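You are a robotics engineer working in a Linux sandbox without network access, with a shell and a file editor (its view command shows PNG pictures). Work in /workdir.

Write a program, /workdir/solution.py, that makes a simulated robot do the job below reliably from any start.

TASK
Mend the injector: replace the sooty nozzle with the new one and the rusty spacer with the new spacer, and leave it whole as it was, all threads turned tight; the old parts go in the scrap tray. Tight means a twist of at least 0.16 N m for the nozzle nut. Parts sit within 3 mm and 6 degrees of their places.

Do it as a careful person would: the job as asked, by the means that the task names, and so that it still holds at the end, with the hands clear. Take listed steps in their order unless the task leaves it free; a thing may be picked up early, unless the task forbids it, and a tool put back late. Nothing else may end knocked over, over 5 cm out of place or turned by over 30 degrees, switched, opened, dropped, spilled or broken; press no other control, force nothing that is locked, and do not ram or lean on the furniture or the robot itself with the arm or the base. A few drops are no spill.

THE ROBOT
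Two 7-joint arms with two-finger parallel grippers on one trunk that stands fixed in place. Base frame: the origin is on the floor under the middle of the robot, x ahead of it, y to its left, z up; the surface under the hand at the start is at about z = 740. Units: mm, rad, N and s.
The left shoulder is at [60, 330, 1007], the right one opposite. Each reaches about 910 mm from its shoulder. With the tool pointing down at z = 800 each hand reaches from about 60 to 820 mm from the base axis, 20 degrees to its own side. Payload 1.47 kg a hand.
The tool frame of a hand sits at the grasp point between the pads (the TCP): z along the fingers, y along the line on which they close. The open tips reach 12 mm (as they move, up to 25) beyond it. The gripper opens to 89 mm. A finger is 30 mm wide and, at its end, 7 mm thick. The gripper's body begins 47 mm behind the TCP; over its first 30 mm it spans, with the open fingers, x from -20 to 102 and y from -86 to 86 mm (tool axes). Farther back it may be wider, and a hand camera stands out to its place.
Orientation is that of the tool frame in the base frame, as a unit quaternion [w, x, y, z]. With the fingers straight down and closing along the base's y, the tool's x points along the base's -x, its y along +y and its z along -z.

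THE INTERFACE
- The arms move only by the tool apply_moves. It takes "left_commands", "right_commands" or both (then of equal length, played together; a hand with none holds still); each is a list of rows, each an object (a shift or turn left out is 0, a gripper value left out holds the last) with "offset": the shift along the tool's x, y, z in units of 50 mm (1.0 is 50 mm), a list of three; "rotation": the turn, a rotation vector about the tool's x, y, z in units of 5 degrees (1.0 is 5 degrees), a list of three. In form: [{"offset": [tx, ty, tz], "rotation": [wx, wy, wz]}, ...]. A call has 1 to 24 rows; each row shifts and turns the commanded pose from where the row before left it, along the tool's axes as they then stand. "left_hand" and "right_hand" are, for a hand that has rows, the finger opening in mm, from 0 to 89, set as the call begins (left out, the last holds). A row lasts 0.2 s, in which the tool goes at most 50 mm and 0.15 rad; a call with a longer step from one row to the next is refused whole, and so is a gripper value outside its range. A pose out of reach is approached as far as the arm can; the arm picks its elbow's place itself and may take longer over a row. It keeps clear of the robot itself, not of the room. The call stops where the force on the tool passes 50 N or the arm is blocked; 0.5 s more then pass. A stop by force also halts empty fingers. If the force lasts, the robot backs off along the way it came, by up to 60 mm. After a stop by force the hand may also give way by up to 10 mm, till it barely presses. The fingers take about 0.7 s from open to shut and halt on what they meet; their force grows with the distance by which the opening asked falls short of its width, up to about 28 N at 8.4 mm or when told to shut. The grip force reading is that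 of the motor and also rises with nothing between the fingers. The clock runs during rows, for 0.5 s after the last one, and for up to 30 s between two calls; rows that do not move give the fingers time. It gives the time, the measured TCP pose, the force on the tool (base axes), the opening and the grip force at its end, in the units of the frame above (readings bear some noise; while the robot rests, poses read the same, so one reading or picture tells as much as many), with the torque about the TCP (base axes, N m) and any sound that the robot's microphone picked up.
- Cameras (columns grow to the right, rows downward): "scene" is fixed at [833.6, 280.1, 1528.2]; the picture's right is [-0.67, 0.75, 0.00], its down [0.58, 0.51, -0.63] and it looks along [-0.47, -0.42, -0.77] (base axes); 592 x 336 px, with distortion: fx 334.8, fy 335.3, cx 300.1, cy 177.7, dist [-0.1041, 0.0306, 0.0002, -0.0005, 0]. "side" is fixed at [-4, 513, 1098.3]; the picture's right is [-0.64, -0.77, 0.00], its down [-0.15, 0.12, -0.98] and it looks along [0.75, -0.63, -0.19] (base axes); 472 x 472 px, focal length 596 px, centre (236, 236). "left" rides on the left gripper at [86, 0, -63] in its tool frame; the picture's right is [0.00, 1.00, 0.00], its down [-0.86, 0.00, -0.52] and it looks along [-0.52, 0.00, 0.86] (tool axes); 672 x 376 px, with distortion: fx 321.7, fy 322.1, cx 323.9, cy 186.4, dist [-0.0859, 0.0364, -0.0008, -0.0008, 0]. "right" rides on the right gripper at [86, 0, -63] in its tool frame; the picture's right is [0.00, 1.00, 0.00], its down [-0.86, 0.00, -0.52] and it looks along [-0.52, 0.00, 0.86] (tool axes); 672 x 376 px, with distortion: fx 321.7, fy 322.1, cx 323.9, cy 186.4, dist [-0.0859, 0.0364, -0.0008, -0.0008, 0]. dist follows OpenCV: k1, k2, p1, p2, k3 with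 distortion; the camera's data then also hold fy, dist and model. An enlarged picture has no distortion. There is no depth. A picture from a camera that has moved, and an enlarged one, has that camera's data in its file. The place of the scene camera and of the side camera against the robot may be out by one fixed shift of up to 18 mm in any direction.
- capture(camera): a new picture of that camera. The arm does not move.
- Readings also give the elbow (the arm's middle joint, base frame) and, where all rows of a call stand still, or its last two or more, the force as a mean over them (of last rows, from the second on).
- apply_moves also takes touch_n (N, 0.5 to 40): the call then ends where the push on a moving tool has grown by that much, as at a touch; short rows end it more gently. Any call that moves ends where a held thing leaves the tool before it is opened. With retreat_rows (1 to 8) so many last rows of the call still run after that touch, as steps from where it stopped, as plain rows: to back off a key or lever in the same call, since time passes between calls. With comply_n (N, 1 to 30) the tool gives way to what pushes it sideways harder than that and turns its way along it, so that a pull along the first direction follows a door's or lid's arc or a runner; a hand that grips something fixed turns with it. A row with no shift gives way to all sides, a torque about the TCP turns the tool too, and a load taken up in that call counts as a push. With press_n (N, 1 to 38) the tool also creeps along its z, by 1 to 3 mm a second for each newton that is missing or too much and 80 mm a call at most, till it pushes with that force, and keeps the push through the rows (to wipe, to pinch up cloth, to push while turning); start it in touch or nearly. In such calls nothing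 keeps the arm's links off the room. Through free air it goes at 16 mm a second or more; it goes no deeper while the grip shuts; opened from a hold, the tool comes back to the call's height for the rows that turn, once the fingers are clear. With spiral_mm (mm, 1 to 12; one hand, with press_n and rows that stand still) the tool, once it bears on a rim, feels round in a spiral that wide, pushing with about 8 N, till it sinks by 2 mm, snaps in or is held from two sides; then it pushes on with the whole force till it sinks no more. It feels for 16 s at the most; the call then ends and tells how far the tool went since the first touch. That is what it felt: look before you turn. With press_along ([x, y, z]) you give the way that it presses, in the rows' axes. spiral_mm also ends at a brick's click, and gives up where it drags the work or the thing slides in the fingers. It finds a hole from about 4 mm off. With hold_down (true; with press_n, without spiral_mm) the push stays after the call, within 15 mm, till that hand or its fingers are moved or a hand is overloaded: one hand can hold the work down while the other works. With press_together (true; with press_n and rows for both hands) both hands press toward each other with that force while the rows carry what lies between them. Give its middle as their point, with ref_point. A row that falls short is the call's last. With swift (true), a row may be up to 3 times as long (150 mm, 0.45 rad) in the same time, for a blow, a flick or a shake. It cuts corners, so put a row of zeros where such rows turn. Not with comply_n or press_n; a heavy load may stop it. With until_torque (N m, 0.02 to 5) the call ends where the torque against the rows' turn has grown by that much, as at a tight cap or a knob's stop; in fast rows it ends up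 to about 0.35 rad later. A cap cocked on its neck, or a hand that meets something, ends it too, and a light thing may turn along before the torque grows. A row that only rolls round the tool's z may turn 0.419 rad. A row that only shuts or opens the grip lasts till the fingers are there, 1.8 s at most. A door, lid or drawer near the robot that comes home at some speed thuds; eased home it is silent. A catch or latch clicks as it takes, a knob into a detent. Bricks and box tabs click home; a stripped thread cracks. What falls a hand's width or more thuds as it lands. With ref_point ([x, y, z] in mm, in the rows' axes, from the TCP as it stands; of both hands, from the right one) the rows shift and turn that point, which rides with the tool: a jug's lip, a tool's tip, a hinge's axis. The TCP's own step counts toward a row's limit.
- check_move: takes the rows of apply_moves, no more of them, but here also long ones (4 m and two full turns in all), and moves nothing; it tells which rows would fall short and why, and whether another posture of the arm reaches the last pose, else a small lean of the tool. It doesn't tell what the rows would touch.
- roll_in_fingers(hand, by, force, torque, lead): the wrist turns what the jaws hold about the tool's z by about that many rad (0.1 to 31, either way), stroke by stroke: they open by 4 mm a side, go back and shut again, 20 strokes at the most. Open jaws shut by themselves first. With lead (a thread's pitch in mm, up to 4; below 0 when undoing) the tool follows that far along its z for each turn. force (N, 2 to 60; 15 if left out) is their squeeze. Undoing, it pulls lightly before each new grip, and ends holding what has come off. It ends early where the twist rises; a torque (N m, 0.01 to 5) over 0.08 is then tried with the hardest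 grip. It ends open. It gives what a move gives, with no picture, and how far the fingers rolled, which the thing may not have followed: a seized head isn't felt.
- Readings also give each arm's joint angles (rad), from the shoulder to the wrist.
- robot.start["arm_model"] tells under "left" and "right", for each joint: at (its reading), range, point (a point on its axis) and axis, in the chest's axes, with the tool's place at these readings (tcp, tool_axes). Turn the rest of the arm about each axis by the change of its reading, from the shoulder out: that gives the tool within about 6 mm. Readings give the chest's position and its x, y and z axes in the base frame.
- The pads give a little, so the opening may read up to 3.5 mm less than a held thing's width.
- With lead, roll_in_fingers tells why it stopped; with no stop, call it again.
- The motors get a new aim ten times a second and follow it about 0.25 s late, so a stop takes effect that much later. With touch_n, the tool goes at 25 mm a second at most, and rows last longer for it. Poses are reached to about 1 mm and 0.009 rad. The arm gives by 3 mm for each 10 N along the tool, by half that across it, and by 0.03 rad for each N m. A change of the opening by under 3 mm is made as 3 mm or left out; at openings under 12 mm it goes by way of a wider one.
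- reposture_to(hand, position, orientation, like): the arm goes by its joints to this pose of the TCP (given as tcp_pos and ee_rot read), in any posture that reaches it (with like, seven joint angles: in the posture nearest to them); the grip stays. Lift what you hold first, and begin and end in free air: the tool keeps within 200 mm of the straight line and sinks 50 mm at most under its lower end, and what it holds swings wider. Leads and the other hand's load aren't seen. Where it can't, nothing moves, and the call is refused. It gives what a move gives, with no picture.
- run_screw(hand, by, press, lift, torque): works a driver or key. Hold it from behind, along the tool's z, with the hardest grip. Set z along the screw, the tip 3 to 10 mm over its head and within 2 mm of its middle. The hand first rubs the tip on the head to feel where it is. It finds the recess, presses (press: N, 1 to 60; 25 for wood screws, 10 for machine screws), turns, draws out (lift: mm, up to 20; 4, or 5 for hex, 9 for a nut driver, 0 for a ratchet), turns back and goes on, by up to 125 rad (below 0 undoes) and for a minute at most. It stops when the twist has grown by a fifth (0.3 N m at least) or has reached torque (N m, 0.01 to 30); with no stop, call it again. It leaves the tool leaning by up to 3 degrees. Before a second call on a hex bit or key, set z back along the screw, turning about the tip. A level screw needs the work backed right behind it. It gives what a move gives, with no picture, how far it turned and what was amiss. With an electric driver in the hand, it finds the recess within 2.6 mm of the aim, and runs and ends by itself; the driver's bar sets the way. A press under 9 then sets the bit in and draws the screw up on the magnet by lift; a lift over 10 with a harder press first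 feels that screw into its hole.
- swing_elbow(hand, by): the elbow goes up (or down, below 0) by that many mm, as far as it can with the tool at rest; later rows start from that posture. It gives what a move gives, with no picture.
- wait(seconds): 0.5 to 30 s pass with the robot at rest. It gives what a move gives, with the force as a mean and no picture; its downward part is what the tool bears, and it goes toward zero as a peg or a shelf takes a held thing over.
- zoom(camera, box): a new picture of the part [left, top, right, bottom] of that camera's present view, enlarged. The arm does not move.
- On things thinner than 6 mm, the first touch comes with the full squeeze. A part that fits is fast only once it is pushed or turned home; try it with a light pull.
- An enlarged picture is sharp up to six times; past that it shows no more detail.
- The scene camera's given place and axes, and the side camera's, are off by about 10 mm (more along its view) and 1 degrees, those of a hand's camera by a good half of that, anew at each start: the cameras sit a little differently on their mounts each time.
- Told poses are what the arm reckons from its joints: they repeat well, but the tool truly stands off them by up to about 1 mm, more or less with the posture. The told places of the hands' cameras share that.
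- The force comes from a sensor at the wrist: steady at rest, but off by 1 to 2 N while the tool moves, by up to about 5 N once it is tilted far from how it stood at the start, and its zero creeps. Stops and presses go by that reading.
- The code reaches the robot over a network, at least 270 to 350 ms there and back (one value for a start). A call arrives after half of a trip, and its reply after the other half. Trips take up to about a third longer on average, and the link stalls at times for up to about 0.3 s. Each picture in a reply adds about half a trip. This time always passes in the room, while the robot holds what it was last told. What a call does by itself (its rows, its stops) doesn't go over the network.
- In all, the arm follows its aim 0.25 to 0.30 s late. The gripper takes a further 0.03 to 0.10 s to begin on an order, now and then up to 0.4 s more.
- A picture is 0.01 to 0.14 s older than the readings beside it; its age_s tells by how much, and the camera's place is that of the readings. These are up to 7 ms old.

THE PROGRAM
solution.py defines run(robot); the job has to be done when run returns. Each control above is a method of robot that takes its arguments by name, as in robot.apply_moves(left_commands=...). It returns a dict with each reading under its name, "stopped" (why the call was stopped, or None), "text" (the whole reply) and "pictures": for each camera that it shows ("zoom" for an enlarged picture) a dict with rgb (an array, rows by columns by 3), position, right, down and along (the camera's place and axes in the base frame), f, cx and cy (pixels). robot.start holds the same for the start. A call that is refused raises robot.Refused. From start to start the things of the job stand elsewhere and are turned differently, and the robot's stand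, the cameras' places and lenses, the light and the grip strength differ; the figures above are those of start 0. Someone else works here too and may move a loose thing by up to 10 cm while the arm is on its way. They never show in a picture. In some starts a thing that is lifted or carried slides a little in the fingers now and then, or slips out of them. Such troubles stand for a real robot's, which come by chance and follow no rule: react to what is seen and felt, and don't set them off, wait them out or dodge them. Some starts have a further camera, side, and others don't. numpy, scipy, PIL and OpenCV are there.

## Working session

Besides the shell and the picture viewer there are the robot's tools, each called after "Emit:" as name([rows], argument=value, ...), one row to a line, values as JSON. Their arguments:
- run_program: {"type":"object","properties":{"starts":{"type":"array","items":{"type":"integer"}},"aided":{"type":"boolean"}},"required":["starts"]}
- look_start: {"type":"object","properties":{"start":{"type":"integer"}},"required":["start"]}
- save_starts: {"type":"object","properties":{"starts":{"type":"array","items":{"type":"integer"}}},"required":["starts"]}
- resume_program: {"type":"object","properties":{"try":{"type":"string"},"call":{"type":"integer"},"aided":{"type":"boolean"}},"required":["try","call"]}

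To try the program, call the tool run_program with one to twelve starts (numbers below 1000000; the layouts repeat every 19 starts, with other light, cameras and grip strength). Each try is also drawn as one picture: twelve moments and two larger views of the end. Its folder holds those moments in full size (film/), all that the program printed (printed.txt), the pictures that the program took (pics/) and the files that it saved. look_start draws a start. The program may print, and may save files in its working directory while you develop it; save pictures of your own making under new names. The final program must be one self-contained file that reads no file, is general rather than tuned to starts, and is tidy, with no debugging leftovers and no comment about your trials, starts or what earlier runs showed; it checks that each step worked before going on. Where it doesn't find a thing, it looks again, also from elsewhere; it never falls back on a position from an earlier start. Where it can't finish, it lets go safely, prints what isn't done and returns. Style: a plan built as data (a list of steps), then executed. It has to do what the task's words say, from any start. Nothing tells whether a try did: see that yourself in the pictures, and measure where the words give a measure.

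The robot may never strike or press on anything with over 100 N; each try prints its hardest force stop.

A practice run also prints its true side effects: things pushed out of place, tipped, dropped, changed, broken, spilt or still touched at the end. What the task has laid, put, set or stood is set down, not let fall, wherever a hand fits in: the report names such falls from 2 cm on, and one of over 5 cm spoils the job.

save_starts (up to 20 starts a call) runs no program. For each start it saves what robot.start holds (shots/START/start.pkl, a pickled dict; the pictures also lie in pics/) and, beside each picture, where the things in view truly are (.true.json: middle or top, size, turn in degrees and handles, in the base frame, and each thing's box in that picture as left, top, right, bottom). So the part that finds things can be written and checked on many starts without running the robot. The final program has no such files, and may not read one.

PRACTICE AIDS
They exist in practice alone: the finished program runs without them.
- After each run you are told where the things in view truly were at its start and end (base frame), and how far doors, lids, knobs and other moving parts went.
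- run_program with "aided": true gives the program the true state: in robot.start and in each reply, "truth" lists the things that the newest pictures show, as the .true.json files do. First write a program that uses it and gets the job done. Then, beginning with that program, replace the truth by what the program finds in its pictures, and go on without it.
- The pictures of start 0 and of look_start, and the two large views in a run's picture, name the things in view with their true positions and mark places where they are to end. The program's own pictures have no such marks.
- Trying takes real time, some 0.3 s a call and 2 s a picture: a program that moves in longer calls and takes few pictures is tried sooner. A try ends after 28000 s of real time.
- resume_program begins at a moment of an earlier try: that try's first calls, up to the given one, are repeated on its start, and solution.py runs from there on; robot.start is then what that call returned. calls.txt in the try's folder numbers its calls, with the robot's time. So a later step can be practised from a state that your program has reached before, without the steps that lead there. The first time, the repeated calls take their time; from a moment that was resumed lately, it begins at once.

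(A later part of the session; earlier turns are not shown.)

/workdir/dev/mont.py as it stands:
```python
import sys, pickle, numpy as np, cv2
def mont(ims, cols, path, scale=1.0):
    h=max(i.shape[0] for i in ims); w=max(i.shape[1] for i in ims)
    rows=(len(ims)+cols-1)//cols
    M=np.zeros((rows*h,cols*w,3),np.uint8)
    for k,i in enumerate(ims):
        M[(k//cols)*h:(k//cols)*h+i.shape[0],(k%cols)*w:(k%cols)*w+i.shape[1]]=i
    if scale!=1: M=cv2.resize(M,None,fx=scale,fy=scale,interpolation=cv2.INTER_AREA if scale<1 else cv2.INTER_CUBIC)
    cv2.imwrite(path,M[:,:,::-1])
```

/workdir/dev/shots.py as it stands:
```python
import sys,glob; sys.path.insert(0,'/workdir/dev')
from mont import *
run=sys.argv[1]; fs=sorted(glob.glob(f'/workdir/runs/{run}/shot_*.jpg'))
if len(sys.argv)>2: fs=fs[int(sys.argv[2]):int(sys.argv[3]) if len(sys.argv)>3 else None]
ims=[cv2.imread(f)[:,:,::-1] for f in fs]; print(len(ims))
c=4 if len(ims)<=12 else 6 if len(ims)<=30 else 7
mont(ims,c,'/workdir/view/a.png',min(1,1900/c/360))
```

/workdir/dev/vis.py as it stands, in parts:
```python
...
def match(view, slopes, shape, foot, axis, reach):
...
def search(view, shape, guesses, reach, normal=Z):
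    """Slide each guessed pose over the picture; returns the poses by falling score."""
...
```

```bash
cd /workdir && sed -n '/STEP the new spacer/,$p' runs/013_start4/dev.txt | grep -v "  [lr] repos" | cut -c1-220 | head -230
```

```text
[154 498s] STEP the new spacer fitted
[155 500s]          r apply {'right_hand': 60} [482.2, 52.4, 959.7] F [0.5, 0.0, 0.0] o 59.6 elb -233.2 []
[157 501s]     fit new spacer 0.61 [375.34  82.86 745.6 ] [0. 0. 1.] TRUE [376.0, 83.0, 746.0] 0
[157 501s]     fit new nozzle 0.23 [374.66  85.37 766.6 ] [0. 0. 1.] TRUE [439.0, -96.0, 767.0] 0
[157 501s]       colour brass 0.00 steel 0.75 soot 0.06 rust 0.00 tray 0.00 [-0.24 -0.13 -0.21] p85 0.02
[157 501s]    grip new spacer [375.34  82.86 767.1 ] twist 0.00 lean 0.00 room 23
[159 506s]          r apply {'right_hand': np.float64(38.0)} [375.1, 82.5, 959.8] F [0.2, -0.1, -0.1] o 37.6 elb -250.0 []
[160 511s]          r apply {'touch_n': 5} [375.2, 83.1, 841.6] F [0.5, -0.3, 0.0] o 37.6 elb -219.0 []
[161 514s]          r apply {'touch_n': 5} [374.9, 82.7, 807.5] F [0.4, -0.3, 0.3] o 37.6 elb -206.1 []
[162 514s]     fit new spacer 0.10 [375.51  61.91 751.6 ] [-0.64 -0.77  0.  ] TRUE [408.0, 126.0, 746.0] 0
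[162 514s]     fit new nozzle 0.08 [372.83  62.8  766.6 ] [0. 0. 1.] TRUE [439.0, -96.0, 767.0] 0
[163 517s]          r wait {'seconds': 2} [374.9, 82.8, 807.9] F [0.2, -0.2, 0.4] o 37.6 elb -207.1 []
[164 519s]          r apply {} [374.9, 83.0, 826.2] F [0.3, 0.1, -0.5] o 37.6 elb -213.9 []
[165 521s]          r apply {} [375.1, 82.8, 958.2] F [0.2, 0.0, -0.3] o 37.6 elb -251.1 []
[166 522s]          r apply {'right_hand': 60} [375.3, 83.0, 958.3] F [0.0, 0.0, -0.2] o 59.6 elb -251.1 []
[168 524s]     fit new spacer 0.08 [392.25 115.68 751.6 ] [0.95 0.32 0.  ] TRUE [408.0, 126.0, 746.0] 0
[168 524s]     fit new nozzle 0.08 [407.07 112.89 751.6 ] [-0.02 -1.    0.  ] TRUE [439.0, -96.0, 767.0] 0
[169 527s]          r apply {'right_hand': 0} [375.2, 83.0, 959.6] F [0.5, -0.2, 0.1] o 0.0 elb -252.1 []
[172 531s]     tray [514.1   57.61 743.6 ] (148.30264282226562, 117.94107055664062) 8.279254913330078
[173 531s]     fit new spacer 0.47 [553.36  75.27 755.6 ] [ 0.87 -0.49  0.  ] TRUE [408.0, 126.0, 746.0] 0
[173 531s]     fit new nozzle 0.29 [552.91  74.65 755.6 ] [0.5  0.87 0.  ] TRUE [439.0, -96.0, 767.0] 0
[173 531s]       colour brass 0.00 steel 0.27 soot 0.73 rust 0.00 tray 0.03 [-1.46  0.03 -0.21] p85 -0.83
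[174 531s]     fit new spacer 0.40 [555.45  78.94 755.6 ] [ 0.87 -0.49  0.  ] TRUE [408.0, 126.0, 746.0] 0
[174 531s]     fit new nozzle 0.71 [545.41  61.32 770.6 ] [0. 0. 1.] TRUE [439.0, -96.0, 767.0] 0
[174 531s]       colour brass 0.00 steel 0.30 soot 0.46 rust 0.00 tray 0.17 [-1.4   0.05 -0.22] p85 -0.76
[175 531s]     fit new spacer 0.42 [439.03 -92.44 745.6 ] [0. 0. 1.] TRUE [408.0, 126.0, 746.0] 0
[175 531s]     fit new nozzle 0.73 [438.07 -96.15 766.6 ] [0. 0. 1.] TRUE [439.0, -96.0, 767.0] 0
[175 531s]       colour brass 0.00 steel 0.76 soot 0.00 rust 0.00 tray 0.00 [-0.13 -0.1  -0.18] p85 0.59
[176 531s]     fit new spacer 0.65 [407.47 125.53 745.6 ] [0. 0. 1.] TRUE [408.0, 126.0, 746.0] 0
[176 531s]     fit new nozzle 0.23 [408.02 133.38 751.6 ] [-0.  1.  0.] TRUE [439.0, -96.0, 767.0] 0
[176 531s]       colour brass 0.00 steel 0.62 soot 0.05 rust 0.00 tray 0.00 [ 0.31 -0.14 -0.23] p85 0.37
[180 540s]          r apply {'right_hand': 60} [377.1, 120.0, 1041.2] F [1.2, 0.1, 0.8] o 60.0 elb -269.8 []
[182 543s]     fit new spacer 0.67 [407.15 126.14 745.6 ] [0. 0. 1.] TRUE [408.0, 126.0, 746.0] 0
[182 543s]     fit new nozzle 0.22 [407.81 127.99 766.6 ] [0. 0. 1.] TRUE [439.0, -96.0, 767.0] 0
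[182 543s]       colour brass 0.00 steel 0.77 soot 0.04 rust 0.00 tray 0.00 [ 0.25 -0.15 -0.23] p85 0.34
[182 543s]    grip new spacer [407.15 126.14 767.1 ] twist -1.40 lean 0.00 room 22
[184 548s]          r apply {'right_hand': np.float64(38.0)} [406.5, 126.3, 959.7] F [0.6, -0.4, 0.0] o 38.0 elb -211.9 []
[185 554s]          r apply {'touch_n': 5} [407.3, 126.0, 842.5] F [0.3, -0.2, 0.2] o 38.0 elb -186.0 []
[186 556s]          r apply {'touch_n': 5} [407.3, 125.8, 807.3] F [0.4, -0.3, 0.2] o 38.0 elb -176.2 []
[187 556s]     fit new spacer 0.62 [406.29 126.38 745.6 ] [0. 0. 1.] TRUE [408.0, 126.0, 746.0] 0
[187 556s]     fit new nozzle 0.20 [409.04 118.73 751.6 ] [ 0.5  -0.87  0.  ] TRUE [439.0, -96.0, 767.0] 0
[187 556s]       colour brass 0.00 steel 0.53 soot 0.09 rust 0.00 tray 0.00 [-0.6  -0.09 -0.14] p85 -0.44
[188 558s]          r apply {} [406.4, 126.7, 807.8] F [0.3, -0.2, 0.0] o 38.0 elb -176.2 []
[189 560s]          r apply {'touch_n': 4} [406.5, 126.9, 773.3] F [0.4, 0.0, -0.1] o 38.0 elb -166.1 []
[190 562s]          r apply {'touch_n': 3} [406.1, 126.7, 765.9] F [0.4, -0.2, 0.1] o 38.0 elb -163.1 []
[191 564s]          r apply {'right_hand': 0} [406.1, 126.6, 766.0] F [0.3, -0.1, 0.3] o 24.0 elb -162.8 []
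[192 565s]          r apply {} [406.1, 126.5, 784.6] F [0.7, 0.3, -0.5] o 24.0 elb -170.1 []
[193 568s]          r apply {} [406.3, 127.0, 957.7] F [0.7, 0.0, -0.5] o 24.0 elb -209.0 []
[196 575s]          r apply {'touch_n': 5} [373.7, -29.8, 894.4] F [0.2, -0.3, -0.4] o 24.0 elb -294.0 []
[197 575s]     fit in hand 0.73 [371.15 -31.71 872.08] [0.01 0.01 1.  ] 
[197 575s]    in hand: moved [-2.91 -0.32  1.92] axis [ 0.01  0.   -1.  ] score 0.73
[197 575s]    align [2.93 1.83 0.  ] [ 0. -0.  0.]
[198 578s]          r apply {} [377.2, -28.3, 894.2] F [0.2, -0.3, -0.3] o 24.0 elb -293.9 []
[199 579s]          r apply {'touch_n': 5} [376.9, -28.7, 890.0] F [0.2, -0.4, -0.5] o 24.0 elb -293.9 []
[200 579s]     fit in hand 0.67 [374.31 -30.23 867.87] [0.01 0.01 1.  ] 
[200 579s]    in hand: moved [ 0.25 -0.3  -0.19] axis [ 0.01  0.   -1.  ] score 0.67
[200 579s]    align [-0.23  0.34  0.  ] [ 0. -0.  0.]
[201 582s]          r apply {'touch_n': 3} [376.9, -28.5, 879.8] F [-0.2, -0.2, -0.4] o 24.0 elb -294.2 ["stopped in row 9 (right hand): the force on the tool changed by as much as was asked; the commanded pose now lies 
[201 582s]    lowered to [376.9 -28.5 879.8] over seat 17.1
[202 586s]          r apply {'press_n': 8, 'spiral_mm': 3} [376.0, -29.2, 860.5] F [0.3, -0.5, 0.6] o 23.6 elb -293.0 ['the right tool went since the first touch: [-0.7, -0.5, -19.0]', 'stopped in row 4 (right hand): it 
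[202 586s]    spiral to [376.  -29.2 860.5] over seat -2.2
[203 587s]          r apply {'right_hand': np.float64(38.0)} [376.1, -29.2, 860.5] F [0.4, -0.2, -0.3] o 37.6 elb -293.0 []
[204 589s]          r apply {} [376.4, -28.6, 880.7] F [0.3, -0.5, -0.2] o 37.6 elb -294.1 []
[205 591s]          r apply {} [376.5, -28.7, 959.8] F [0.3, -0.2, -0.1] o 37.6 elb -296.0 []
[206 592s]          r apply {'right_hand': 60} [376.1, -28.6, 960.3] F [0.2, -0.1, -0.4] o 59.6 elb -295.8 []
[208 593s]     fit on injector: new spacer 0.58 [374.1  -30.02 839.59] [0.01 0.   1.  ] TRUE [375.0, -30.0, 841.0] 0
[208 593s]       colour brass 0.00 steel 0.78 soot 0.06 rust 0.00 tray 0.00 [-0.43 -0.11 -0.19] p85 -0.34
[208 593s]    seat error of new spacer [ 0.04 -0.12 -1.01] tilt 0.5
[208 593s] STEP the new nozzle fitted
[209 595s]          r apply {'right_hand': 60} [374.8, -30.0, 959.3] F [0.5, 0.1, 0.0] o 59.6 elb -296.2 []
[211 597s]     fit new spacer 0.43 [434.43 -92.46 751.6 ] [0.77 0.64 0.  ] TRUE [375.0, -30.0, 841.0] 0
[211 597s]     fit new nozzle 0.59 [437.57 -96.21 766.6 ] [0. 0. 1.] TRUE [439.0, -96.0, 767.0] 0
[211 597s]       colour brass 0.00 steel 0.53 soot 0.17 rust 0.00 tray 0.00 [-0.46 -0.07 -0.14] p85 0.57
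[211 597s]    grip new nozzle [441.96 -98.31 769.65] twist 1.00 lean -0.25 room 21
[214 603s]          r apply {'right_hand': np.float64(38.0)} [441.9, -98.0, 959.6] F [0.1, 0.2, -0.4] o 37.6 elb -301.0 []
[215 608s]          r apply {'touch_n': 5} [441.9, -98.5, 852.6] F [-0.1, 0.2, -0.6] o 37.6 elb -282.1 []
[216 608s]     fit new spacer 0.42 [427.6 -90.7 751.6] [-0.5  -0.86  0.  ] TRUE [375.0, -30.0, 841.0] 0
[216 608s]     fit new nozzle 0.64 [437.42 -96.34 766.6 ] [0. 0. 1.] TRUE [439.0, -96.0, 767.0] 0
[216 608s]       colour brass 0.00 steel 0.27 soot 0.15 rust 0.00 tray 0.00 [-0.55 -0.01 -0.04] p85 -0.21
[217 610s]          r apply {} [442.0, -98.5, 852.8] F [0.0, 0.0, -0.4] o 37.6 elb -282.1 []
[218 614s]          r apply {'touch_n': 4} [441.9, -98.7, 776.5] F [-0.1, 0.0, -0.7] o 37.6 elb -258.0 []
[219 616s]          r apply {'touch_n': 3} [442.4, -98.9, 768.6] F [0.0, 0.3, -0.4] o 37.6 elb -256.2 []
[220 617s]          r apply {'right_hand': 0} [442.4, -98.9, 768.7] F [0.0, 0.2, -0.4] o 24.0 elb -256.2 []
[221 619s]          r apply {} [442.3, -98.5, 788.2] F [-0.2, 0.2, -1.4] o 24.0 elb -262.0 []
[222 622s]          r apply {} [442.0, -98.8, 958.6] F [-0.4, 0.0, -1.7] o 24.0 elb -300.2 []
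[223 622s]     fit in hand 0.44 [435.95 -95.74 955.3 ] [ 0.01 -0.    1.  ] 
[223 622s]    in hand: moved [-1.03  0.02  1.5 ] axis [-0.24 -0.   -0.97] score 0.44
[223 622s]    spot [502.02 -93.92 739.6 ] 0.8 -0.24252597135842702
[227 633s]          r apply {'touch_n': 4} [508.7, -96.1, 842.8] F [-0.3, 0.6, -1.3] o 24.0 elb -260.0 []
[228 636s]          r apply {'touch_n': 4} [509.2, -96.7, 784.5] F [-0.2, 0.3, -1.3] o 24.0 elb -250.2 []
[229 640s]          r apply {'touch_n': 3} [509.8, -96.5, 768.9] F [0.2, 0.4, -0.8] o 24.0 elb -246.9 ["stopped in row 14 (right hand): the force on the tool changed by as much as was asked; the commanded pose now lies o
[229 640s]    set down new nozzle expected [508.43 -96.07 769.97] got [509.8 -96.5 768.9] True
[230 641s]          r apply {'right_hand': np.float64(38.0)} [509.7, -96.5, 768.8] F [-0.2, 0.1, -0.2] o 38.4 elb -246.9 []
[231 643s]          r apply {} [509.5, -96.0, 788.8] F [0.1, 0.0, -0.8] o 38.4 elb -251.0 []
[232 645s]          r apply {} [509.0, -97.8, 959.8] F [0.0, 0.2, -0.4] o 38.4 elb -276.9 []
[233 647s]          r apply {'right_hand': 60} [509.1, -97.9, 959.6] F [-0.2, 0.3, -0.5] o 60.4 elb -277.0 []
[236 650s]     fit new spacer 0.40 [503.65 -95.86 745.6 ] [0. 0. 1.] TRUE [375.0, -30.0, 841.0] 0
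[236 650s]     fit new nozzle 0.71 [504.89 -94.92 766.6 ] [0. 0. 1.] TRUE [506.0, -95.0, 767.0] 0
[236 650s]       colour brass 0.00 steel 0.57 soot 0.06 rust 0.00 tray 0.00 [-0.38 -0.08 -0.16] p85 0.02
[236 650s]    grip new nozzle [504.89 -94.92 767.1 ] twist 0.00 lean 0.00 room 45
[238 653s]          r apply {'right_hand': np.float64(38.0)} [505.0, -95.7, 959.8] F [0.2, -0.1, -0.1] o 38.4 elb -291.0 []
[239 659s]          r apply {'touch_n': 5} [504.8, -95.3, 851.8] F [0.1, 0.0, -0.2] o 38.4 elb -273.0 []
[240 659s]     fit new spacer 0.28 [504.16 -94.98 753.21] [0.06 0.04 1.  ] TRUE [375.0, -30.0, 841.0] 0
[240 659s]     fit new nozzle 0.60 [504.59 -94.69 766.6 ] [0. 0. 1.] TRUE [506.0, -95.0, 767.0] 0
[240 659s]       colour brass 0.00 steel 0.40 soot 0.14 rust 0.00 tray 0.00 [-0.63 -0.05 -0.09] p85 -0.33
[241 660s]          r apply {} [504.8, -95.3, 852.0] F [0.2, -0.1, -0.2] o 38.4 elb -273.9 []
[242 665s]          r apply {'touch_n': 4} [504.9, -94.3, 774.4] F [0.4, -0.3, 0.0] o 38.4 elb -255.1 []
[243 666s]          r apply {'touch_n': 3} [504.9, -94.4, 767.2] F [0.1, 0.1, 0.0] o 38.4 elb -254.0 []
[244 668s]          r apply {'right_hand': 0} [504.9, -94.3, 767.3] F [0.1, -0.1, -0.2] o 23.6 elb -252.9 []
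[245 669s]          r apply {} [504.3, -94.6, 787.1] F [0.3, 0.0, -1.3] o 23.6 elb -258.8 []
[246 672s]          r apply {} [504.0, -94.5, 958.8] F [0.2, 0.0, -1.1] o 23.6 elb -290.9 []
[248 678s]          r apply {'touch_n': 5} [373.9, -30.5, 895.9] F [0.3, 0.0, -0.8] o 23.6 elb -294.2 []
[249 678s]     fit in hand 0.54 [372.25 -31.   894.36] [0.01 0.01 1.  ] 
[249 678s]    in hand: moved [-1.37 -0.98  0.84] axis [ 0.01  0.   -1.  ] score 0.54
[249 678s]    align [2.   1.35 0.  ] [ 0. -0.  0.]
[250 680s]          r apply {} [375.6, -28.9, 895.8] F [0.4, 0.2, -0.9] o 23.6 elb -294.0 []
[251 681s]          r apply {'touch_n': 5} [376.2, -28.6, 890.1] F [0.2, 0.1, -0.9] o 23.6 elb -293.9 []
[252 681s]     fit in hand 0.54 [374.68 -28.94 888.17] [0.01 0.01 1.  ] 
[252 681s]    in hand: moved [ 0.28 -0.02  0.39] axis [ 0.01  0.   -1.  ] score 0.54
[252 681s]    align [-0.43 -0.74  0.  ] [ 0. -0.  0.]
[253 683s]          r apply {} [375.7, -29.0, 890.0] F [0.4, -0.3, -0.9] o 23.6 elb -294.1 []
[254 684s]          r apply {'touch_n': 5} [375.7, -29.2, 890.8] F [0.5, -0.1, -0.9] o 23.6 elb -294.0 []
[255 684s]     fit in hand 0.54 [373.82 -29.76 888.62] [0.01 0.01 1.  ] 
[255 684s]    in hand: moved [-0.3  -0.09  0.25] axis [ 0.01  0.   -1.  ] score 0.54
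[255 684s]    align [0.35 0.   0.  ] [ 0. -0.  0.]
[256 688s]          r apply {'touch_n': 3} [375.5, -29.5, 880.1] F [-0.2, -0.3, -0.2] o 23.6 elb -294.0 ["stopped in row 9 (right hand): the force on the tool changed by as much as was asked; the commanded pose now lies 
[256 688s]    lowered to [375.5 -29.5 880.1] over seat 4.3
[257 690s]          r apply {'press_n': 8, 'spiral_mm': 3} [375.1, -30.2, 874.1] F [0.3, -0.4, 0.2] o 23.6 elb -294.0 ['the right tool went since the first touch: [-0.2, -0.7, -5.9]', 'stopped in row 4 (right hand): it s
[257 690s]    spiral to [375.1 -30.2 874.1] over seat -1.7
[258 692s]          r apply {'right_hand': np.float64(38.0)} [375.2, -30.0, 874.1] F [0.3, 0.1, -0.4] o 38.0 elb -294.0 []
[259 694s]          r apply {} [375.0, -29.6, 894.2] F [0.0, 0.1, -0.5] o 38.0 elb -294.1 []
[260 695s]          r apply {} [374.6, -29.7, 960.2] F [0.3, 0.3, -0.1] o 38.0 elb -295.0 []
[261 696s]          r apply {'right_hand': 60} [374.6, -29.7, 960.1] F [0.3, 0.2, -0.3] o 60.0 elb -295.0 []
[263 698s]     fit on injector: new nozzle 0.58 [374.73 -29.67 873.75] [-0.  0.  1.] TRUE [375.0, -30.0, 874.0] 0
[263 698s]       colour brass 0.00 steel 0.44 soot 0.00 rust 0.00 tray 0.00 [-0.31 -0.05 -0.11] p85 -0.19
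[263 698s]    seat error of new nozzle [0.8  0.22 0.15] tilt 0.2
[263 698s] STEP the nut put on
[264 699s]          r apply {'right_hand': 60} [373.9, -30.4, 960.2] F [0.3, -0.1, -0.4] o 60.0 elb -295.1 []
[266 701s]     fit nut 0.64 [ 357.64 -165.94  765.1 ] [0. 0. 1.] TRUE [359.0, -166.0, 765.0] 0
[266 701s]       colour brass 0.96 steel 0.00 soot 0.01 rust 0.01 tray 0.00 [-0.67  0.13  0.61] p85 -0.44
[266 701s]    grip nut [ 357.64 -165.94  781.6 ] twist 2.20 lean 0.00 room 21
[268 708s]          r apply {'right_hand': np.float64(48.6)} [358.0, -166.0, 959.7] F [0.0, 0.2, -0.2] o 48.8 elb -302.9 []
[269 713s]          r apply {'touch_n': 5} [357.6, -165.7, 863.7] F [0.3, 0.1, -0.2] o 48.8 elb -300.0 []
[270 713s]     fit nut 0.68 [ 357.58 -166.22  765.1 ] [0. 0. 1.] TRUE [359.0, -166.0, 765.0] 0
[270 713s]       colour brass 0.93 steel 0.00 soot 0.00 rust 0.03 tray 0.00 [-0.82  0.15  0.52] p85 0.38
[271 715s]          r apply {} [357.5, -165.7, 863.9] F [0.3, 0.1, 0.0] o 48.8 elb -300.0 []
[272 718s]          r apply {'touch_n': 4} [357.3, -166.1, 790.3] F [0.4, -0.3, 0.0] o 48.8 elb -300.8 []
[273 720s]          r apply {'touch_n': 3} [357.2, -165.9, 782.3] F [0.4, 0.2, 0.1] o 48.8 elb -303.0 []
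[274 722s]          r apply {'right_hand': 0} [357.4, -165.9, 782.6] F [0.0, -1.0, 2.3] o 34.0 elb -303.0 []
[275 724s]          r apply {} [357.7, -166.0, 803.3] F [0.3, -0.4, -1.8] o 34.0 elb -299.8 []
[276 726s]          r apply {} [357.3, -166.6, 960.2] F [0.4, 0.1, -1.6] o 34.0 elb -303.0 []
[278 731s]          r apply {'touch_n': 5} [374.2, -29.9, 957.7] F [0.0, 0.1, -2.0] o 34.0 elb -295.0 []
[279 731s]     fit in hand 0.69 [373.11 -29.99 938.85] [-0.  0.  1.] 
[279 731s]    in hand: moved [-1.06 -0.53  1.35] axis [-0. -0. -1.] score 0.69
[279 731s]    align [0.86 0.13 0.  ] [ 0.  0. -0.]
[280 733s]          r apply {} [375.0, -29.1, 957.7] F [0.1, -0.2, -1.8] o 34.0 elb -295.0 []
[281 734s]          r apply {'touch_n': 5} [374.7, -29.7, 951.4] F [0.5, -0.2, -1.6] o 34.0 elb -295.0 []
[282 734s]     fit in hand 0.70 [374.05 -29.5  933.03] [-0.  0.  1.] 
[282 734s]    in hand: moved [ 0.53  0.1  -0.48] axis [-0. -0. -1.] score 0.70
[282 734s]    align [-0.09 -0.37  0.  ] [ 0.  0. -0.]
[283 737s]          r apply {'touch_n': 4} [374.3, -29.6, 917.1] F [0.1, -0.2, -1.8] o 34.0 elb -293.9 []
[284 743s]          r apply {'touch_n': 3} [375.3, -29.9, 881.6] F [0.2, -0.2, -1.9] o 34.0 elb -294.0 []
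[285 745s]          r apply {'touch_n': 3} [374.7, -30.0, 872.1] F [0.8, 0.2, -2.6] o 33.6 elb -294.2 ["stopped in row 8 (right hand): the force on the tool changed by as much as was asked; the commanded pose now lies on
[285 745s]    lowered to [374.7 -30.  872.1] over seat -0.4
[286 747s]          r apply {'right_hand': np.float64(48.6)} [374.8, -30.0, 872.2] F [0.1, -0.2, -0.1] o 48.4 elb -294.2 []
[287 748s]          r apply {} [375.1, -29.9, 891.8] F [0.4, -0.2, -0.3] o 48.4 elb -293.8 []
[288 750s]          r apply {} [374.7, -29.9, 958.9] F [0.4, -0.5, -0.5] o 48.4 elb -296.0 []
[289 751s]          r apply {'right_hand': 60} [374.7, -29.9, 958.9] F [0.1, -0.4, -0.3] o 59.6 elb -296.0 []
[291 752s]     fit on injector: nut 0.66 [374.37 -29.85 854.56] [0.   0.01 1.  ] TRUE [375.0, -30.0, 855.0] 0
[291 752s]       colour brass 0.81 steel 0.07 soot 0.02 rust 0.00 tray 0.00 [-0.61  0.13  0.54] p85 -0.46
[291 752s]    seat error of nut [ 0.29 -0.07  0.46] tilt 0.3
[291 752s] STEP the nut tightened
[298 764s]          l apply {'left_hand': np.float64(48.6)} [374.5, -28.1, 960.1] F [-0.5, -0.4, -0.2] o 48.4 elb 284.9 []
[299 770s]          l apply {'touch_n': 4} [374.2, -29.4, 871.7] F [-0.7, -0.3, -0.1] o 48.4 elb 262.0 []
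[300 837s]          l roll_ {'by': 31, 'lead': 1.5, 'force': 40, 'torque': 0.25} [374.0, -30.2, 868.3] F [-0.5, -0.2, -0.2] o 51.6 elb 275.1 ['fingers rolled: 18.5', 'strokes: 7']
[301 885s]          l roll_ {'by': 31, 'lead': 1.5, 'force': 40, 'torque': 0.25} [374.7, -30.3, 867.6] F [-0.9, 0.0, -0.4] o 51.6 elb 267.1 ['fingers rolled: 6.318', 'strokes: 5', 'stopped: the twist at the wrist rose to
[302 886s]          l apply {'left_hand': 60} [374.7, -30.3, 867.6] F [-0.6, 0.1, -0.4] o 59.6 elb 267.1 []
[303 888s]          l apply {} [374.3, -30.5, 887.9] F [-0.7, 0.0, -0.4] o 59.6 elb 270.9 []
[304 890s]          l apply {} [373.9, -30.3, 959.9] F [-0.4, -0.1, -0.2] o 59.6 elb 284.2 []
[306 891s]     fit on injector: nut 0.48 [375.07 -29.13 848.72] [ 0.01 -0.01  1.  ] TRUE [375.0, -30.0, 849.0] 0
[306 891s]       colour brass 0.82 steel 0.01 soot 0.01 rust 0.01 tray 0.00 [-0.78  0.11  0.52] p85 -0.12
[306 891s]    nut height [ 0.17  0.15 83.73]
[306 891s] STEP the scrap tray checked
[313 902s]     tray [513.99  57.66 743.6 ] (149.29153442382812, 119.79759979248047) 7.9876813888549805
[314 904s]          r apply {'right_hand': 60} [529.8, 70.8, 974.4] F [0.2, 0.0, -0.1] o 59.6 elb -208.0 []
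[316 905s]     fit sooty nozzle 0.61 [545.4   61.86 770.6 ] [0. 0. 1.] TRUE [546.0, 62.0, 771.0] 0
[316 905s]       colour brass 0.00 steel 0.19 soot 0.80 rust 0.00 tray 0.11 [-1.21 -0.08 -0.22] p85 -0.94
[317 907s]          r apply {'right_hand': 60} [545.5, 61.9, 959.5] F [0.2, 0.0, -0.4] o 59.6 elb -206.9 []
[319 909s]     fit rusty spacer 0.65 [482.95  53.15 749.6 ] [0. 0. 1.] TRUE [484.0, 53.0, 750.0] 0
[319 909s]       colour brass 0.00 steel 0.00 soot 0.00 rust 0.85 tray 0.28 [-0.71  0.25 -0.01] p85 -0.63
```

```bash
cd /workdir && sed -n '/STEP the nut taken/,/STEP the sooty/p' runs/013_start0/dev.txt | cut -c1-290; python dev/shots.py 013_start0 17 29; echo;  sed -n '/STEP the nut taken/,/STEP the sooty/p' runs/013_start1/dev.txt | grep "roll\|in hand" | cut -c1-290;  sed -n '/STEP the nut taken/,/STEP the sooty/p' runs/013_start4/dev.txt | grep "roll\|in hand"| cut -c1-290
```

```text
[65 109s] STEP the nut taken off
[66 112s]          r repos {} [466.3, -19.0, 1071.6] F [0.7, 0.6, 0.5] o 0.0 elb -295.1 []
[67 113s]          r repos {} [453.0, -159.0, 1100.2] F [0.3, 0.4, 0.2] o 0.0 elb -308.9 []
[68 116s]          r repos {} [439.7, -297.5, 1130.4] F [0.2, 0.2, 0.3] o 0.0 elb -325.9 []
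[69 118s]          l apply {'left_hand': 60} [299.8, 360.1, 1129.7] F [-0.4, 0.0, 0.0] o 59.9 elb 311.0 []
[70 120s]          l repos {} [358.4, 229.8, 1073.1] F [0.0, 0.0, 0.1] o 59.9 elb 362.8 []
[71 122s]          l repos {} [416.8, 102.0, 1016.2] F [-0.3, -0.1, 0.2] o 59.9 elb 330.2 []
[72 123s]          l repos {} [476.2, -28.7, 959.3] F [-0.3, -0.8, 0.0] o 59.9 elb 246.1 []
[73 123s]     fit on injector: nut 0.56 [476.66 -29.78 851.02] [ 0.02 -0.01  1.  ] TRUE [475.0, -30.0, 849.0] 0
[73 123s]       colour brass 0.77 steel 0.00 soot 0.18 rust 0.00 tray 0.00 [-0.86  0.1   0.48] p85 -0.22
[74 126s]          l repos {} [475.1, -28.8, 959.6] F [-0.6, -0.3, -0.1] o 59.9 elb 246.9 []
[75 127s]          l apply {'left_hand': np.float64(48.6)} [475.4, -28.9, 959.8] F [-0.3, -0.6, 0.2] o 48.9 elb 246.9 []
[76 132s]          l apply {'touch_n': 4} [475.7, -29.1, 866.0] F [-0.3, -0.2, 0.0] o 48.9 elb 231.0 []
[77 207s]          l roll_ {'by': -31, 'lead': -1.5, 'force': 40} [475.4, -29.5, 870.4] F [-0.3, -0.4, 0.0] o 52.4 elb 170.0 ['fingers rolled: -15.9', 'strokes: 7']
[78 272s]          l roll_ {'by': -31, 'lead': -1.5, 'force': 40} [475.8, -29.7, 873.8] F [-0.4, -0.4, -0.2] o 51.6 elb 167.0 ['fingers rolled: -12.566', 'strokes: 5']
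[79 346s]          l roll_ {'by': -31, 'lead': -1.5, 'force': 40} [475.4, -29.5, 875.1] F [-0.3, -0.3, -0.3] o 51.3 elb 234.9 ['fingers rolled: -5.271', 'strokes: 7']
[80 356s]          l roll_ {'by': -31, 'lead': -1.5, 'force': 40} [474.7, -29.5, 880.4] F [-0.2, -0.5, -2.0] o 34.3 elb 161.0 ['fingers rolled: -4.189', 'strokes: 2', 'stopped: it has come off its thread and is still held']
[81 358s]          l apply {'touch_n': 10} [474.9, -29.6, 901.2] F [-0.2, -0.7, -2.1] o 34.3 elb 166.0 []
[82 360s]          l apply {} [474.7, -29.1, 922.2] F [0.1, -0.6, -2.3] o 34.3 elb 164.9 []
[83 361s]          l apply {} [474.3, -28.8, 960.4] F [-0.5, -0.7, -2.4] o 34.3 elb 166.9 []
[84 361s]     fit in hand 0.55 [475.18 -28.72 939.34] [-0.01  0.01  1.  ] 
[84 361s]    in hand: moved [-0.56 -0.37 -5.04] axis [ 0.01 -0.   -1.  ] score 0.55
[84 361s]    spot [ 363.07 -116.13  740.3 ] 0 0.0
[85 366s]          l repos {} [364.3, -115.8, 959.9] F [-0.3, -0.5, -2.3] o 34.3 elb 231.0 ['heard: thud, thud']
[86 372s]          l apply {'touch_n': 4} [363.4, -116.3, 839.4] F [-0.1, -0.6, -2.1] o 34.3 elb 200.9 ['heard: thud, thud']
[87 374s]          l apply {'touch_n': 4} [364.0, -116.3, 799.9] F [-0.1, -0.8, -2.2] o 34.3 elb 186.9 []
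[88 378s]          l apply {'touch_n': 3} [363.9, -116.4, 786.2] F [-0.3, -0.7, -2.2] o 34.3 elb 181.0 ["stopped in row 13 (left hand): the force on the tool changed by as much as was asked; the commanded pose now lies on the row's line, as far along as the tool got"]
[88 378s]    set down nut expected [ 363.93 -116.35  787.02] got [ 363.9 -116.4  786.2] True
[89 379s]          l apply {'left_hand': np.float64(48.6)} [364.1, -116.7, 786.5] F [-0.2, -0.6, -0.5] o 48.9 elb 181.0 []
[90 381s]          l apply {} [364.1, -116.1, 806.3] F [-0.3, -0.6, -0.7] o 48.9 elb 189.1 []
[91 383s]          l apply {} [364.3, -116.2, 959.8] F [-0.4, -0.8, -0.4] o 48.9 elb 232.9 []
[92 386s]          l repos {} [348.2, 2.8, 1002.5] F [-0.3, -0.3, -0.5] o 48.9 elb 319.9 []
[93 387s]          l repos {} [331.9, 121.8, 1044.5] F [-0.6, -0.7, -1.0] o 48.9 elb 381.1 []
[94 388s]          l repos {} [315.9, 240.7, 1087.7] F [-0.1, -0.9, -0.2] o 48.9 elb 379.0 []
[95 390s]          l repos {} [299.2, 359.1, 1130.1] F [-0.4, -0.8, -0.5] o 48.9 elb 309.9 []
[96 392s]          r apply {'right_hand': 60} [440.0, -296.9, 1130.0] F [0.6, 0.5, 0.3] o 59.9 elb -325.9 []
[97 393s]          r repos {} [401.8, -205.8, 1045.5] F [0.4, 0.3, 0.5] o 59.9 elb -317.0 []
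[98 394s]          r repos {} [362.8, -115.6, 959.8] F [0.7, 0.4, 0.2] o 59.9 elb -304.1 []
[99 394s]     fit nut 0.71 [ 364.75 -115.15  765.8 ] [0. 0. 1.] TRUE [364.0, -117.0, 765.0] 0
[99 394s]       colour brass 0.94 steel 0.00 soot 0.01 rust 0.02 tray 0.00 [-0.62  0.11  0.62] p85 -0.33
[99 394s] STEP the sooty nozzle scrapped
12

[80 210s]          l roll_ {'by': -31, 'lead': -1.5, 'force': 40} [574.8, -29.7, 868.8] F [-0.2, -0.1, 0.1] o 52.8 elb 173.9 ['fingers rolled: -15.551', 'strokes: 7']
[81 275s]          l roll_ {'by': -31, 'lead': -1.5, 'force': 40} [575.0, -29.4, 872.6] F [0.0, -0.1, 0.1] o 51.6 elb 178.9 ['fingers rolled: -12.566', 'strokes: 5']
[82 324s]          l roll_ {'by': -31, 'lead': -1.5, 'force': 40} [574.6, -29.1, 879.0] F [0.0, -0.1, -1.8] o 33.6 elb 181.0 ['fingers rolled: -9.425', 'strokes: 4', 'stopped: it has come off its thread and is still held']
[86 330s]     fit in hand 0.58 [575.63 -29.73 938.46] [-0.  0.  1.] 
[86 330s]    in hand: moved [-0.66  0.83 -2.78] axis [ 0.   -0.01 -1.  ] score 0.58
[85 215s]          l roll_ {'by': -31, 'lead': -1.5, 'force': 40} [374.9, -30.4, 866.7] F [-0.2, 0.0, -0.1] o 52.4 elb 258.1 ['fingers rolled: -15.376', 'strokes: 7']
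[86 279s]          l roll_ {'by': -31, 'lead': -1.5, 'force': 40} [375.2, -30.1, 870.0] F [-0.5, -0.1, 0.0] o 51.6 elb 262.0 ['fingers rolled: -12.392', 'strokes: 5']
[87 344s]          l roll_ {'by': -31, 'lead': -1.5, 'force': 40} [375.2, -30.4, 873.9] F [-0.3, -0.2, 0.2] o 51.2 elb 271.2 ['fingers rolled: -6.213', 'strokes: 6']
[88 368s]          l roll_ {'by': -31, 'lead': -1.5, 'force': 40} [375.2, -29.6, 878.9] F [0.0, -0.1, -1.6] o 34.8 elb 264.7 ['fingers rolled: -6.458', 'strokes: 3', 'stopped: it has come off its thread and is still held']
[92 374s]     fit in hand 0.67 [374.94 -29.69 939.29] [-0.   -0.01  1.  ] 
[92 374s]    in hand: moved [-0.26  0.1  -4.2 ] axis [ 0.   -0.01 -1.  ] score 0.67
```

View /workdir/view/a.png

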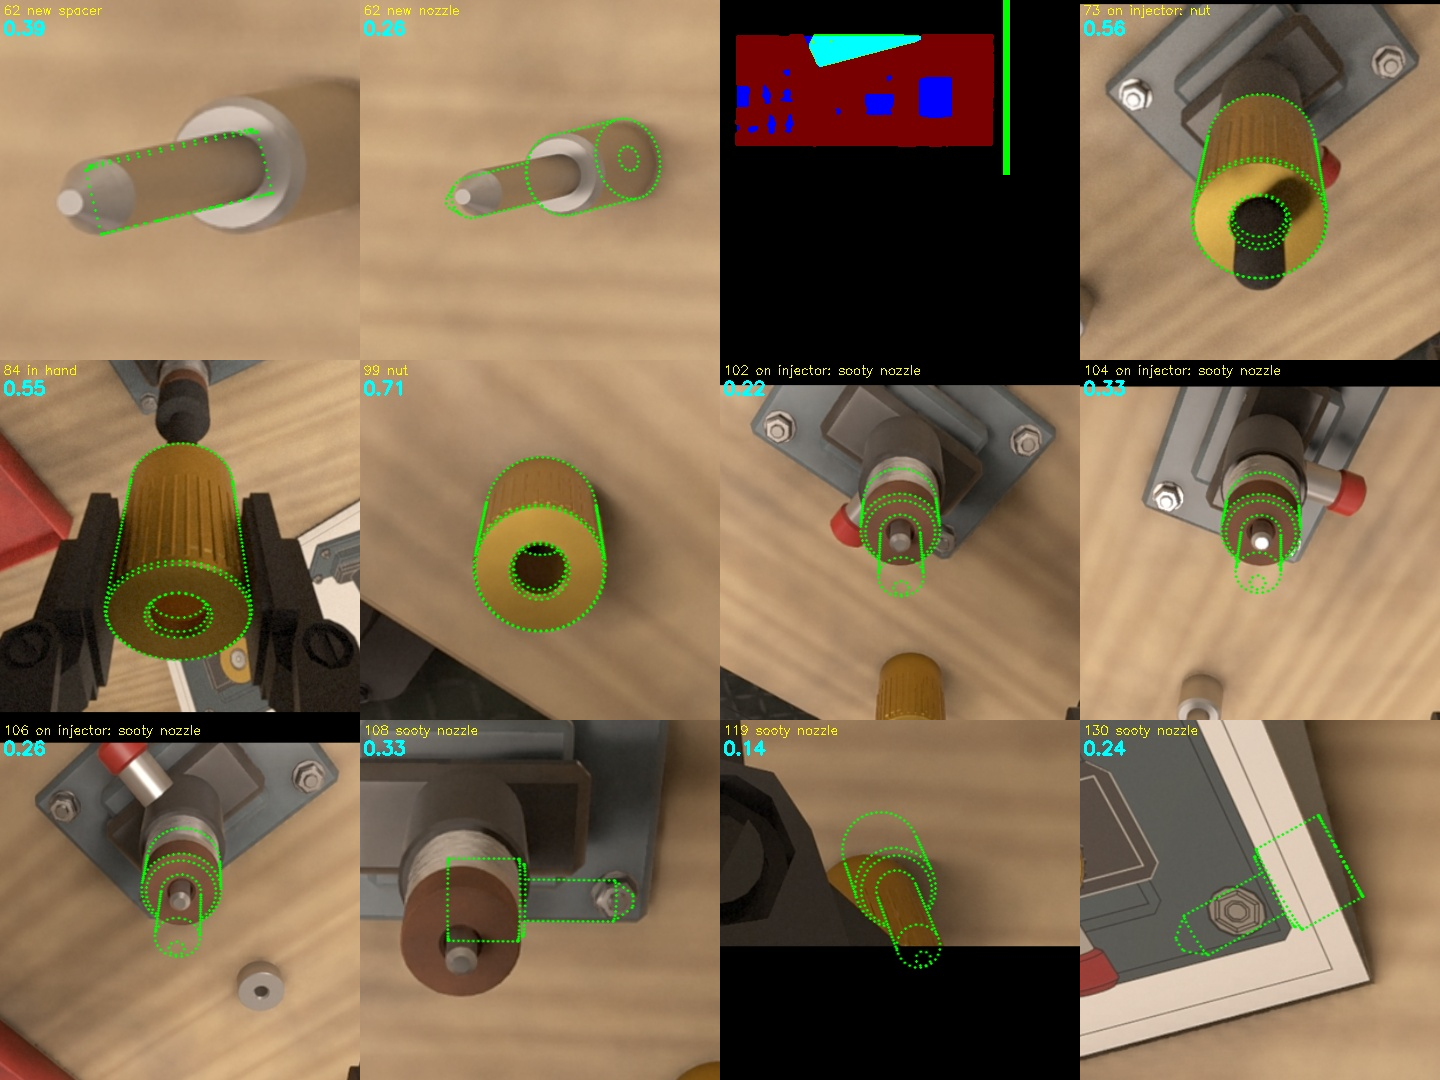

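```bash
cd /workdir && sed -n '/^.204 /,$p' runs/013_start1/dev.txt | grep -v "  [lr] repos" | cut -c1-200 | head -40; cat > dev/sh.py <<'EOF'
import sys,glob,pickle; sys.path.insert(0,'/workdir/dev')
from mont import *
# usage: sh.py run regex [run regex ...] : overlays whose log line matches
import re
ims=[]
for run,pat in zip(sys.argv[1::2],sys.argv[2::2]):
    lines=[l for l in open(f'/workdir/runs/{run}/dev.txt') if re.match(r'\[\d+ \d+s\]     (fit |chart)',l)]
    fs=sorted(glob.glob(f'/workdir/runs/{run}/shot_*.jpg'))
    all_=[cv2.imread(f)[:,:,::-1] for f in fs]
    all_=[i for i in all_ if i.shape[:2]==(360,360)]
    assert len(all_)==len(lines),(len(all_),len(lines))
    ims+=[i for i,l in zip(all_,lines) if re.search(pat,l)]
print(len(ims)); ims=ims[:42]
c=4 if len(ims)<=12 else 5 if len(ims)<=20 else 6 if len(ims)<=30 else 7
mont(ims,c,'/workdir/view/a.png',min(1,1900/c/360))
EOF
python dev/sh.py 013_start1 '^.(1[5-9]\d|2[01]\d) .*(new spacer 0.[3-9]|in hand)' 013_start4 'in hand|on injector: new'
```

```text
[204 561s]     fit new spacer 0.68 [ 467.09 -116.7   745.9 ] [0. 0. 1.] TRUE [467.0, -117.0, 746.0] 0
[204 561s]     fit new nozzle 0.23 [ 468.86 -116.28  766.9 ] [0. 0. 1.] TRUE [523.0, 173.0, 767.0] 0
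[204 561s]       colour brass 0.00 steel 0.73 soot 0.06 rust 0.00 tray 0.00 [-0.18 -0.13 -0.22] p85 0.08
[204 561s]    grip new spacer [ 467.09 -116.7   767.4 ] twist 0.60 lean 0.00 room 30
[206 565s]          r apply {'right_hand': np.float64(38.0)} [467.2, -117.2, 959.8] F [-0.2, 0.0, -0.1] o 37.9 elb -306.0 []
[207 570s]          r apply {'touch_n': 5} [467.4, -116.4, 842.1] F [-0.1, 0.1, -0.1] o 37.9 elb -301.7 []
[208 573s]          r apply {'touch_n': 5} [466.9, -116.8, 807.8] F [0.0, 0.1, -0.3] o 37.9 elb -303.1 []
[209 573s]     fit new spacer 0.72 [ 465.55 -116.81  744.11] [ 0. -0.  1.] TRUE [467.0, -117.0, 746.0] 0
[209 573s]     fit new nozzle 0.20 [ 474.41 -118.25  766.9 ] [0. 0. 1.] TRUE [523.0, 173.0, 767.0] 0
[209 573s]       colour brass 0.00 steel 0.05 soot 0.82 rust 0.00 tray 0.00 [-1.18 -0.08 -0.14] p85 -0.84
[210 576s]          r wait {'seconds': 2} [467.1, -117.0, 808.1] F [0.0, 0.1, -0.3] o 37.9 elb -303.1 []
[211 578s]          r apply {} [466.8, -116.9, 826.6] F [-0.3, 0.1, -0.3] o 37.9 elb -303.8 []
[212 580s]          r apply {} [467.2, -117.0, 958.3] F [-0.2, 0.1, -0.3] o 37.9 elb -306.0 []
[213 582s]          r apply {'right_hand': 60} [467.5, -116.6, 958.4] F [-0.2, 0.3, -0.5] o 60.0 elb -306.0 []
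[215 584s]     fit new spacer 0.66 [ 466.94 -116.87  745.9 ] [0. 0. 1.] TRUE [467.0, -117.0, 746.0] 0
[215 584s]     fit new nozzle 0.23 [ 468.66 -115.79  766.9 ] [0. 0. 1.] TRUE [523.0, 173.0, 767.0] 0
[215 584s]       colour brass 0.00 steel 0.72 soot 0.06 rust 0.00 tray 0.00 [-0.23 -0.13 -0.21] p85 -0.01
[215 584s]    grip new spacer [ 466.94 -116.87  767.4 ] twist 0.60 lean 0.00 room 30
[217 588s]          r apply {'right_hand': np.float64(38.0)} [467.2, -116.6, 959.9] F [-0.1, 0.1, -0.1] o 37.9 elb -306.0 []
[218 594s]          r apply {'touch_n': 5} [467.1, -116.9, 842.1] F [-0.1, 0.2, -0.4] o 37.9 elb -303.0 []
[219 596s]          r apply {'touch_n': 5} [466.8, -116.5, 808.1] F [-0.1, 0.1, -0.2] o 37.9 elb -301.1 []
[220 596s]     fit new spacer 0.74 [ 465.59 -116.84  743.96] [-0. -0.  1.] TRUE [467.0, -117.0, 746.0] 0
[220 596s]     fit new nozzle 0.20 [ 474.46 -118.29  766.9 ] [0. 0. 1.] TRUE [523.0, 173.0, 767.0] 0
[220 596s]       colour brass 0.00 steel 0.04 soot 0.80 rust 0.00 tray 0.00 [-1.17 -0.08 -0.14] p85 -0.82
[221 599s]          r wait {'seconds': 2} [466.8, -116.5, 808.4] F [-0.1, 0.2, -0.2] o 37.9 elb -301.1 []
[222 601s]          r apply {} [466.8, -116.1, 827.2] F [-0.2, 0.1, -0.3] o 37.9 elb -302.1 []
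[223 603s]          r apply {} [467.0, -116.7, 959.2] F [0.1, 0.3, -0.2] o 37.9 elb -306.0 []
[224 605s]          r apply {'right_hand': 60} [467.0, -116.6, 958.9] F [0.0, 0.2, -0.2] o 60.0 elb -306.0 []
[226 606s]     fit new spacer 0.67 [ 467.24 -116.6   745.9 ] [0. 0. 1.] TRUE [467.0, -117.0, 746.0] 0
[226 606s]     fit new nozzle 0.23 [ 469.49 -116.21  766.9 ] [0. 0. 1.] TRUE [523.0, 173.0, 767.0] 0
[226 606s]       colour brass 0.00 steel 0.72 soot 0.06 rust 0.00 tray 0.00 [-0.2  -0.13 -0.21] p85 0.02
[226 606s]    grip new spacer [ 467.24 -116.6   767.4 ] twist 0.60 lean 0.00 room 30
[228 610s]          r apply {'right_hand': np.float64(38.0)} [467.6, -116.0, 960.1] F [-0.1, 0.3, -0.3] o 37.9 elb -305.9 []
[229 616s]          r apply {'touch_n': 5} [467.0, -117.0, 841.9] F [-0.1, 0.1, -0.1] o 37.9 elb -302.0 []
[230 618s]          r apply {'touch_n': 5} [467.1, -116.6, 808.2] F [-0.1, 0.0, -0.3] o 37.9 elb -302.8 []
[231 618s]     fit new spacer 0.75 [ 465.78 -117.2   744.24] [-0.  0.  1.] TRUE [467.0, -117.0, 746.0] 0
[231 618s]     fit new nozzle 0.18 [ 473.74 -118.22  766.9 ] [0. 0. 1.] TRUE [523.0, 173.0, 767.0] 0
[231 618s]       colour brass 0.00 steel 0.06 soot 0.77 rust 0.00 tray 0.00 [-1.08 -0.08 -0.14] p85 -0.74
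[232 622s]          r wait {'seconds': 2} [467.2, -116.5, 808.3] F [-0.3, 0.1, -0.2] o 37.9 elb -302.8 []
[233 624s]          r apply {} [467.3, -116.3, 826.7] F [-0.2, -0.1, -0.3] o 37.9 elb -303.9 []
22
```

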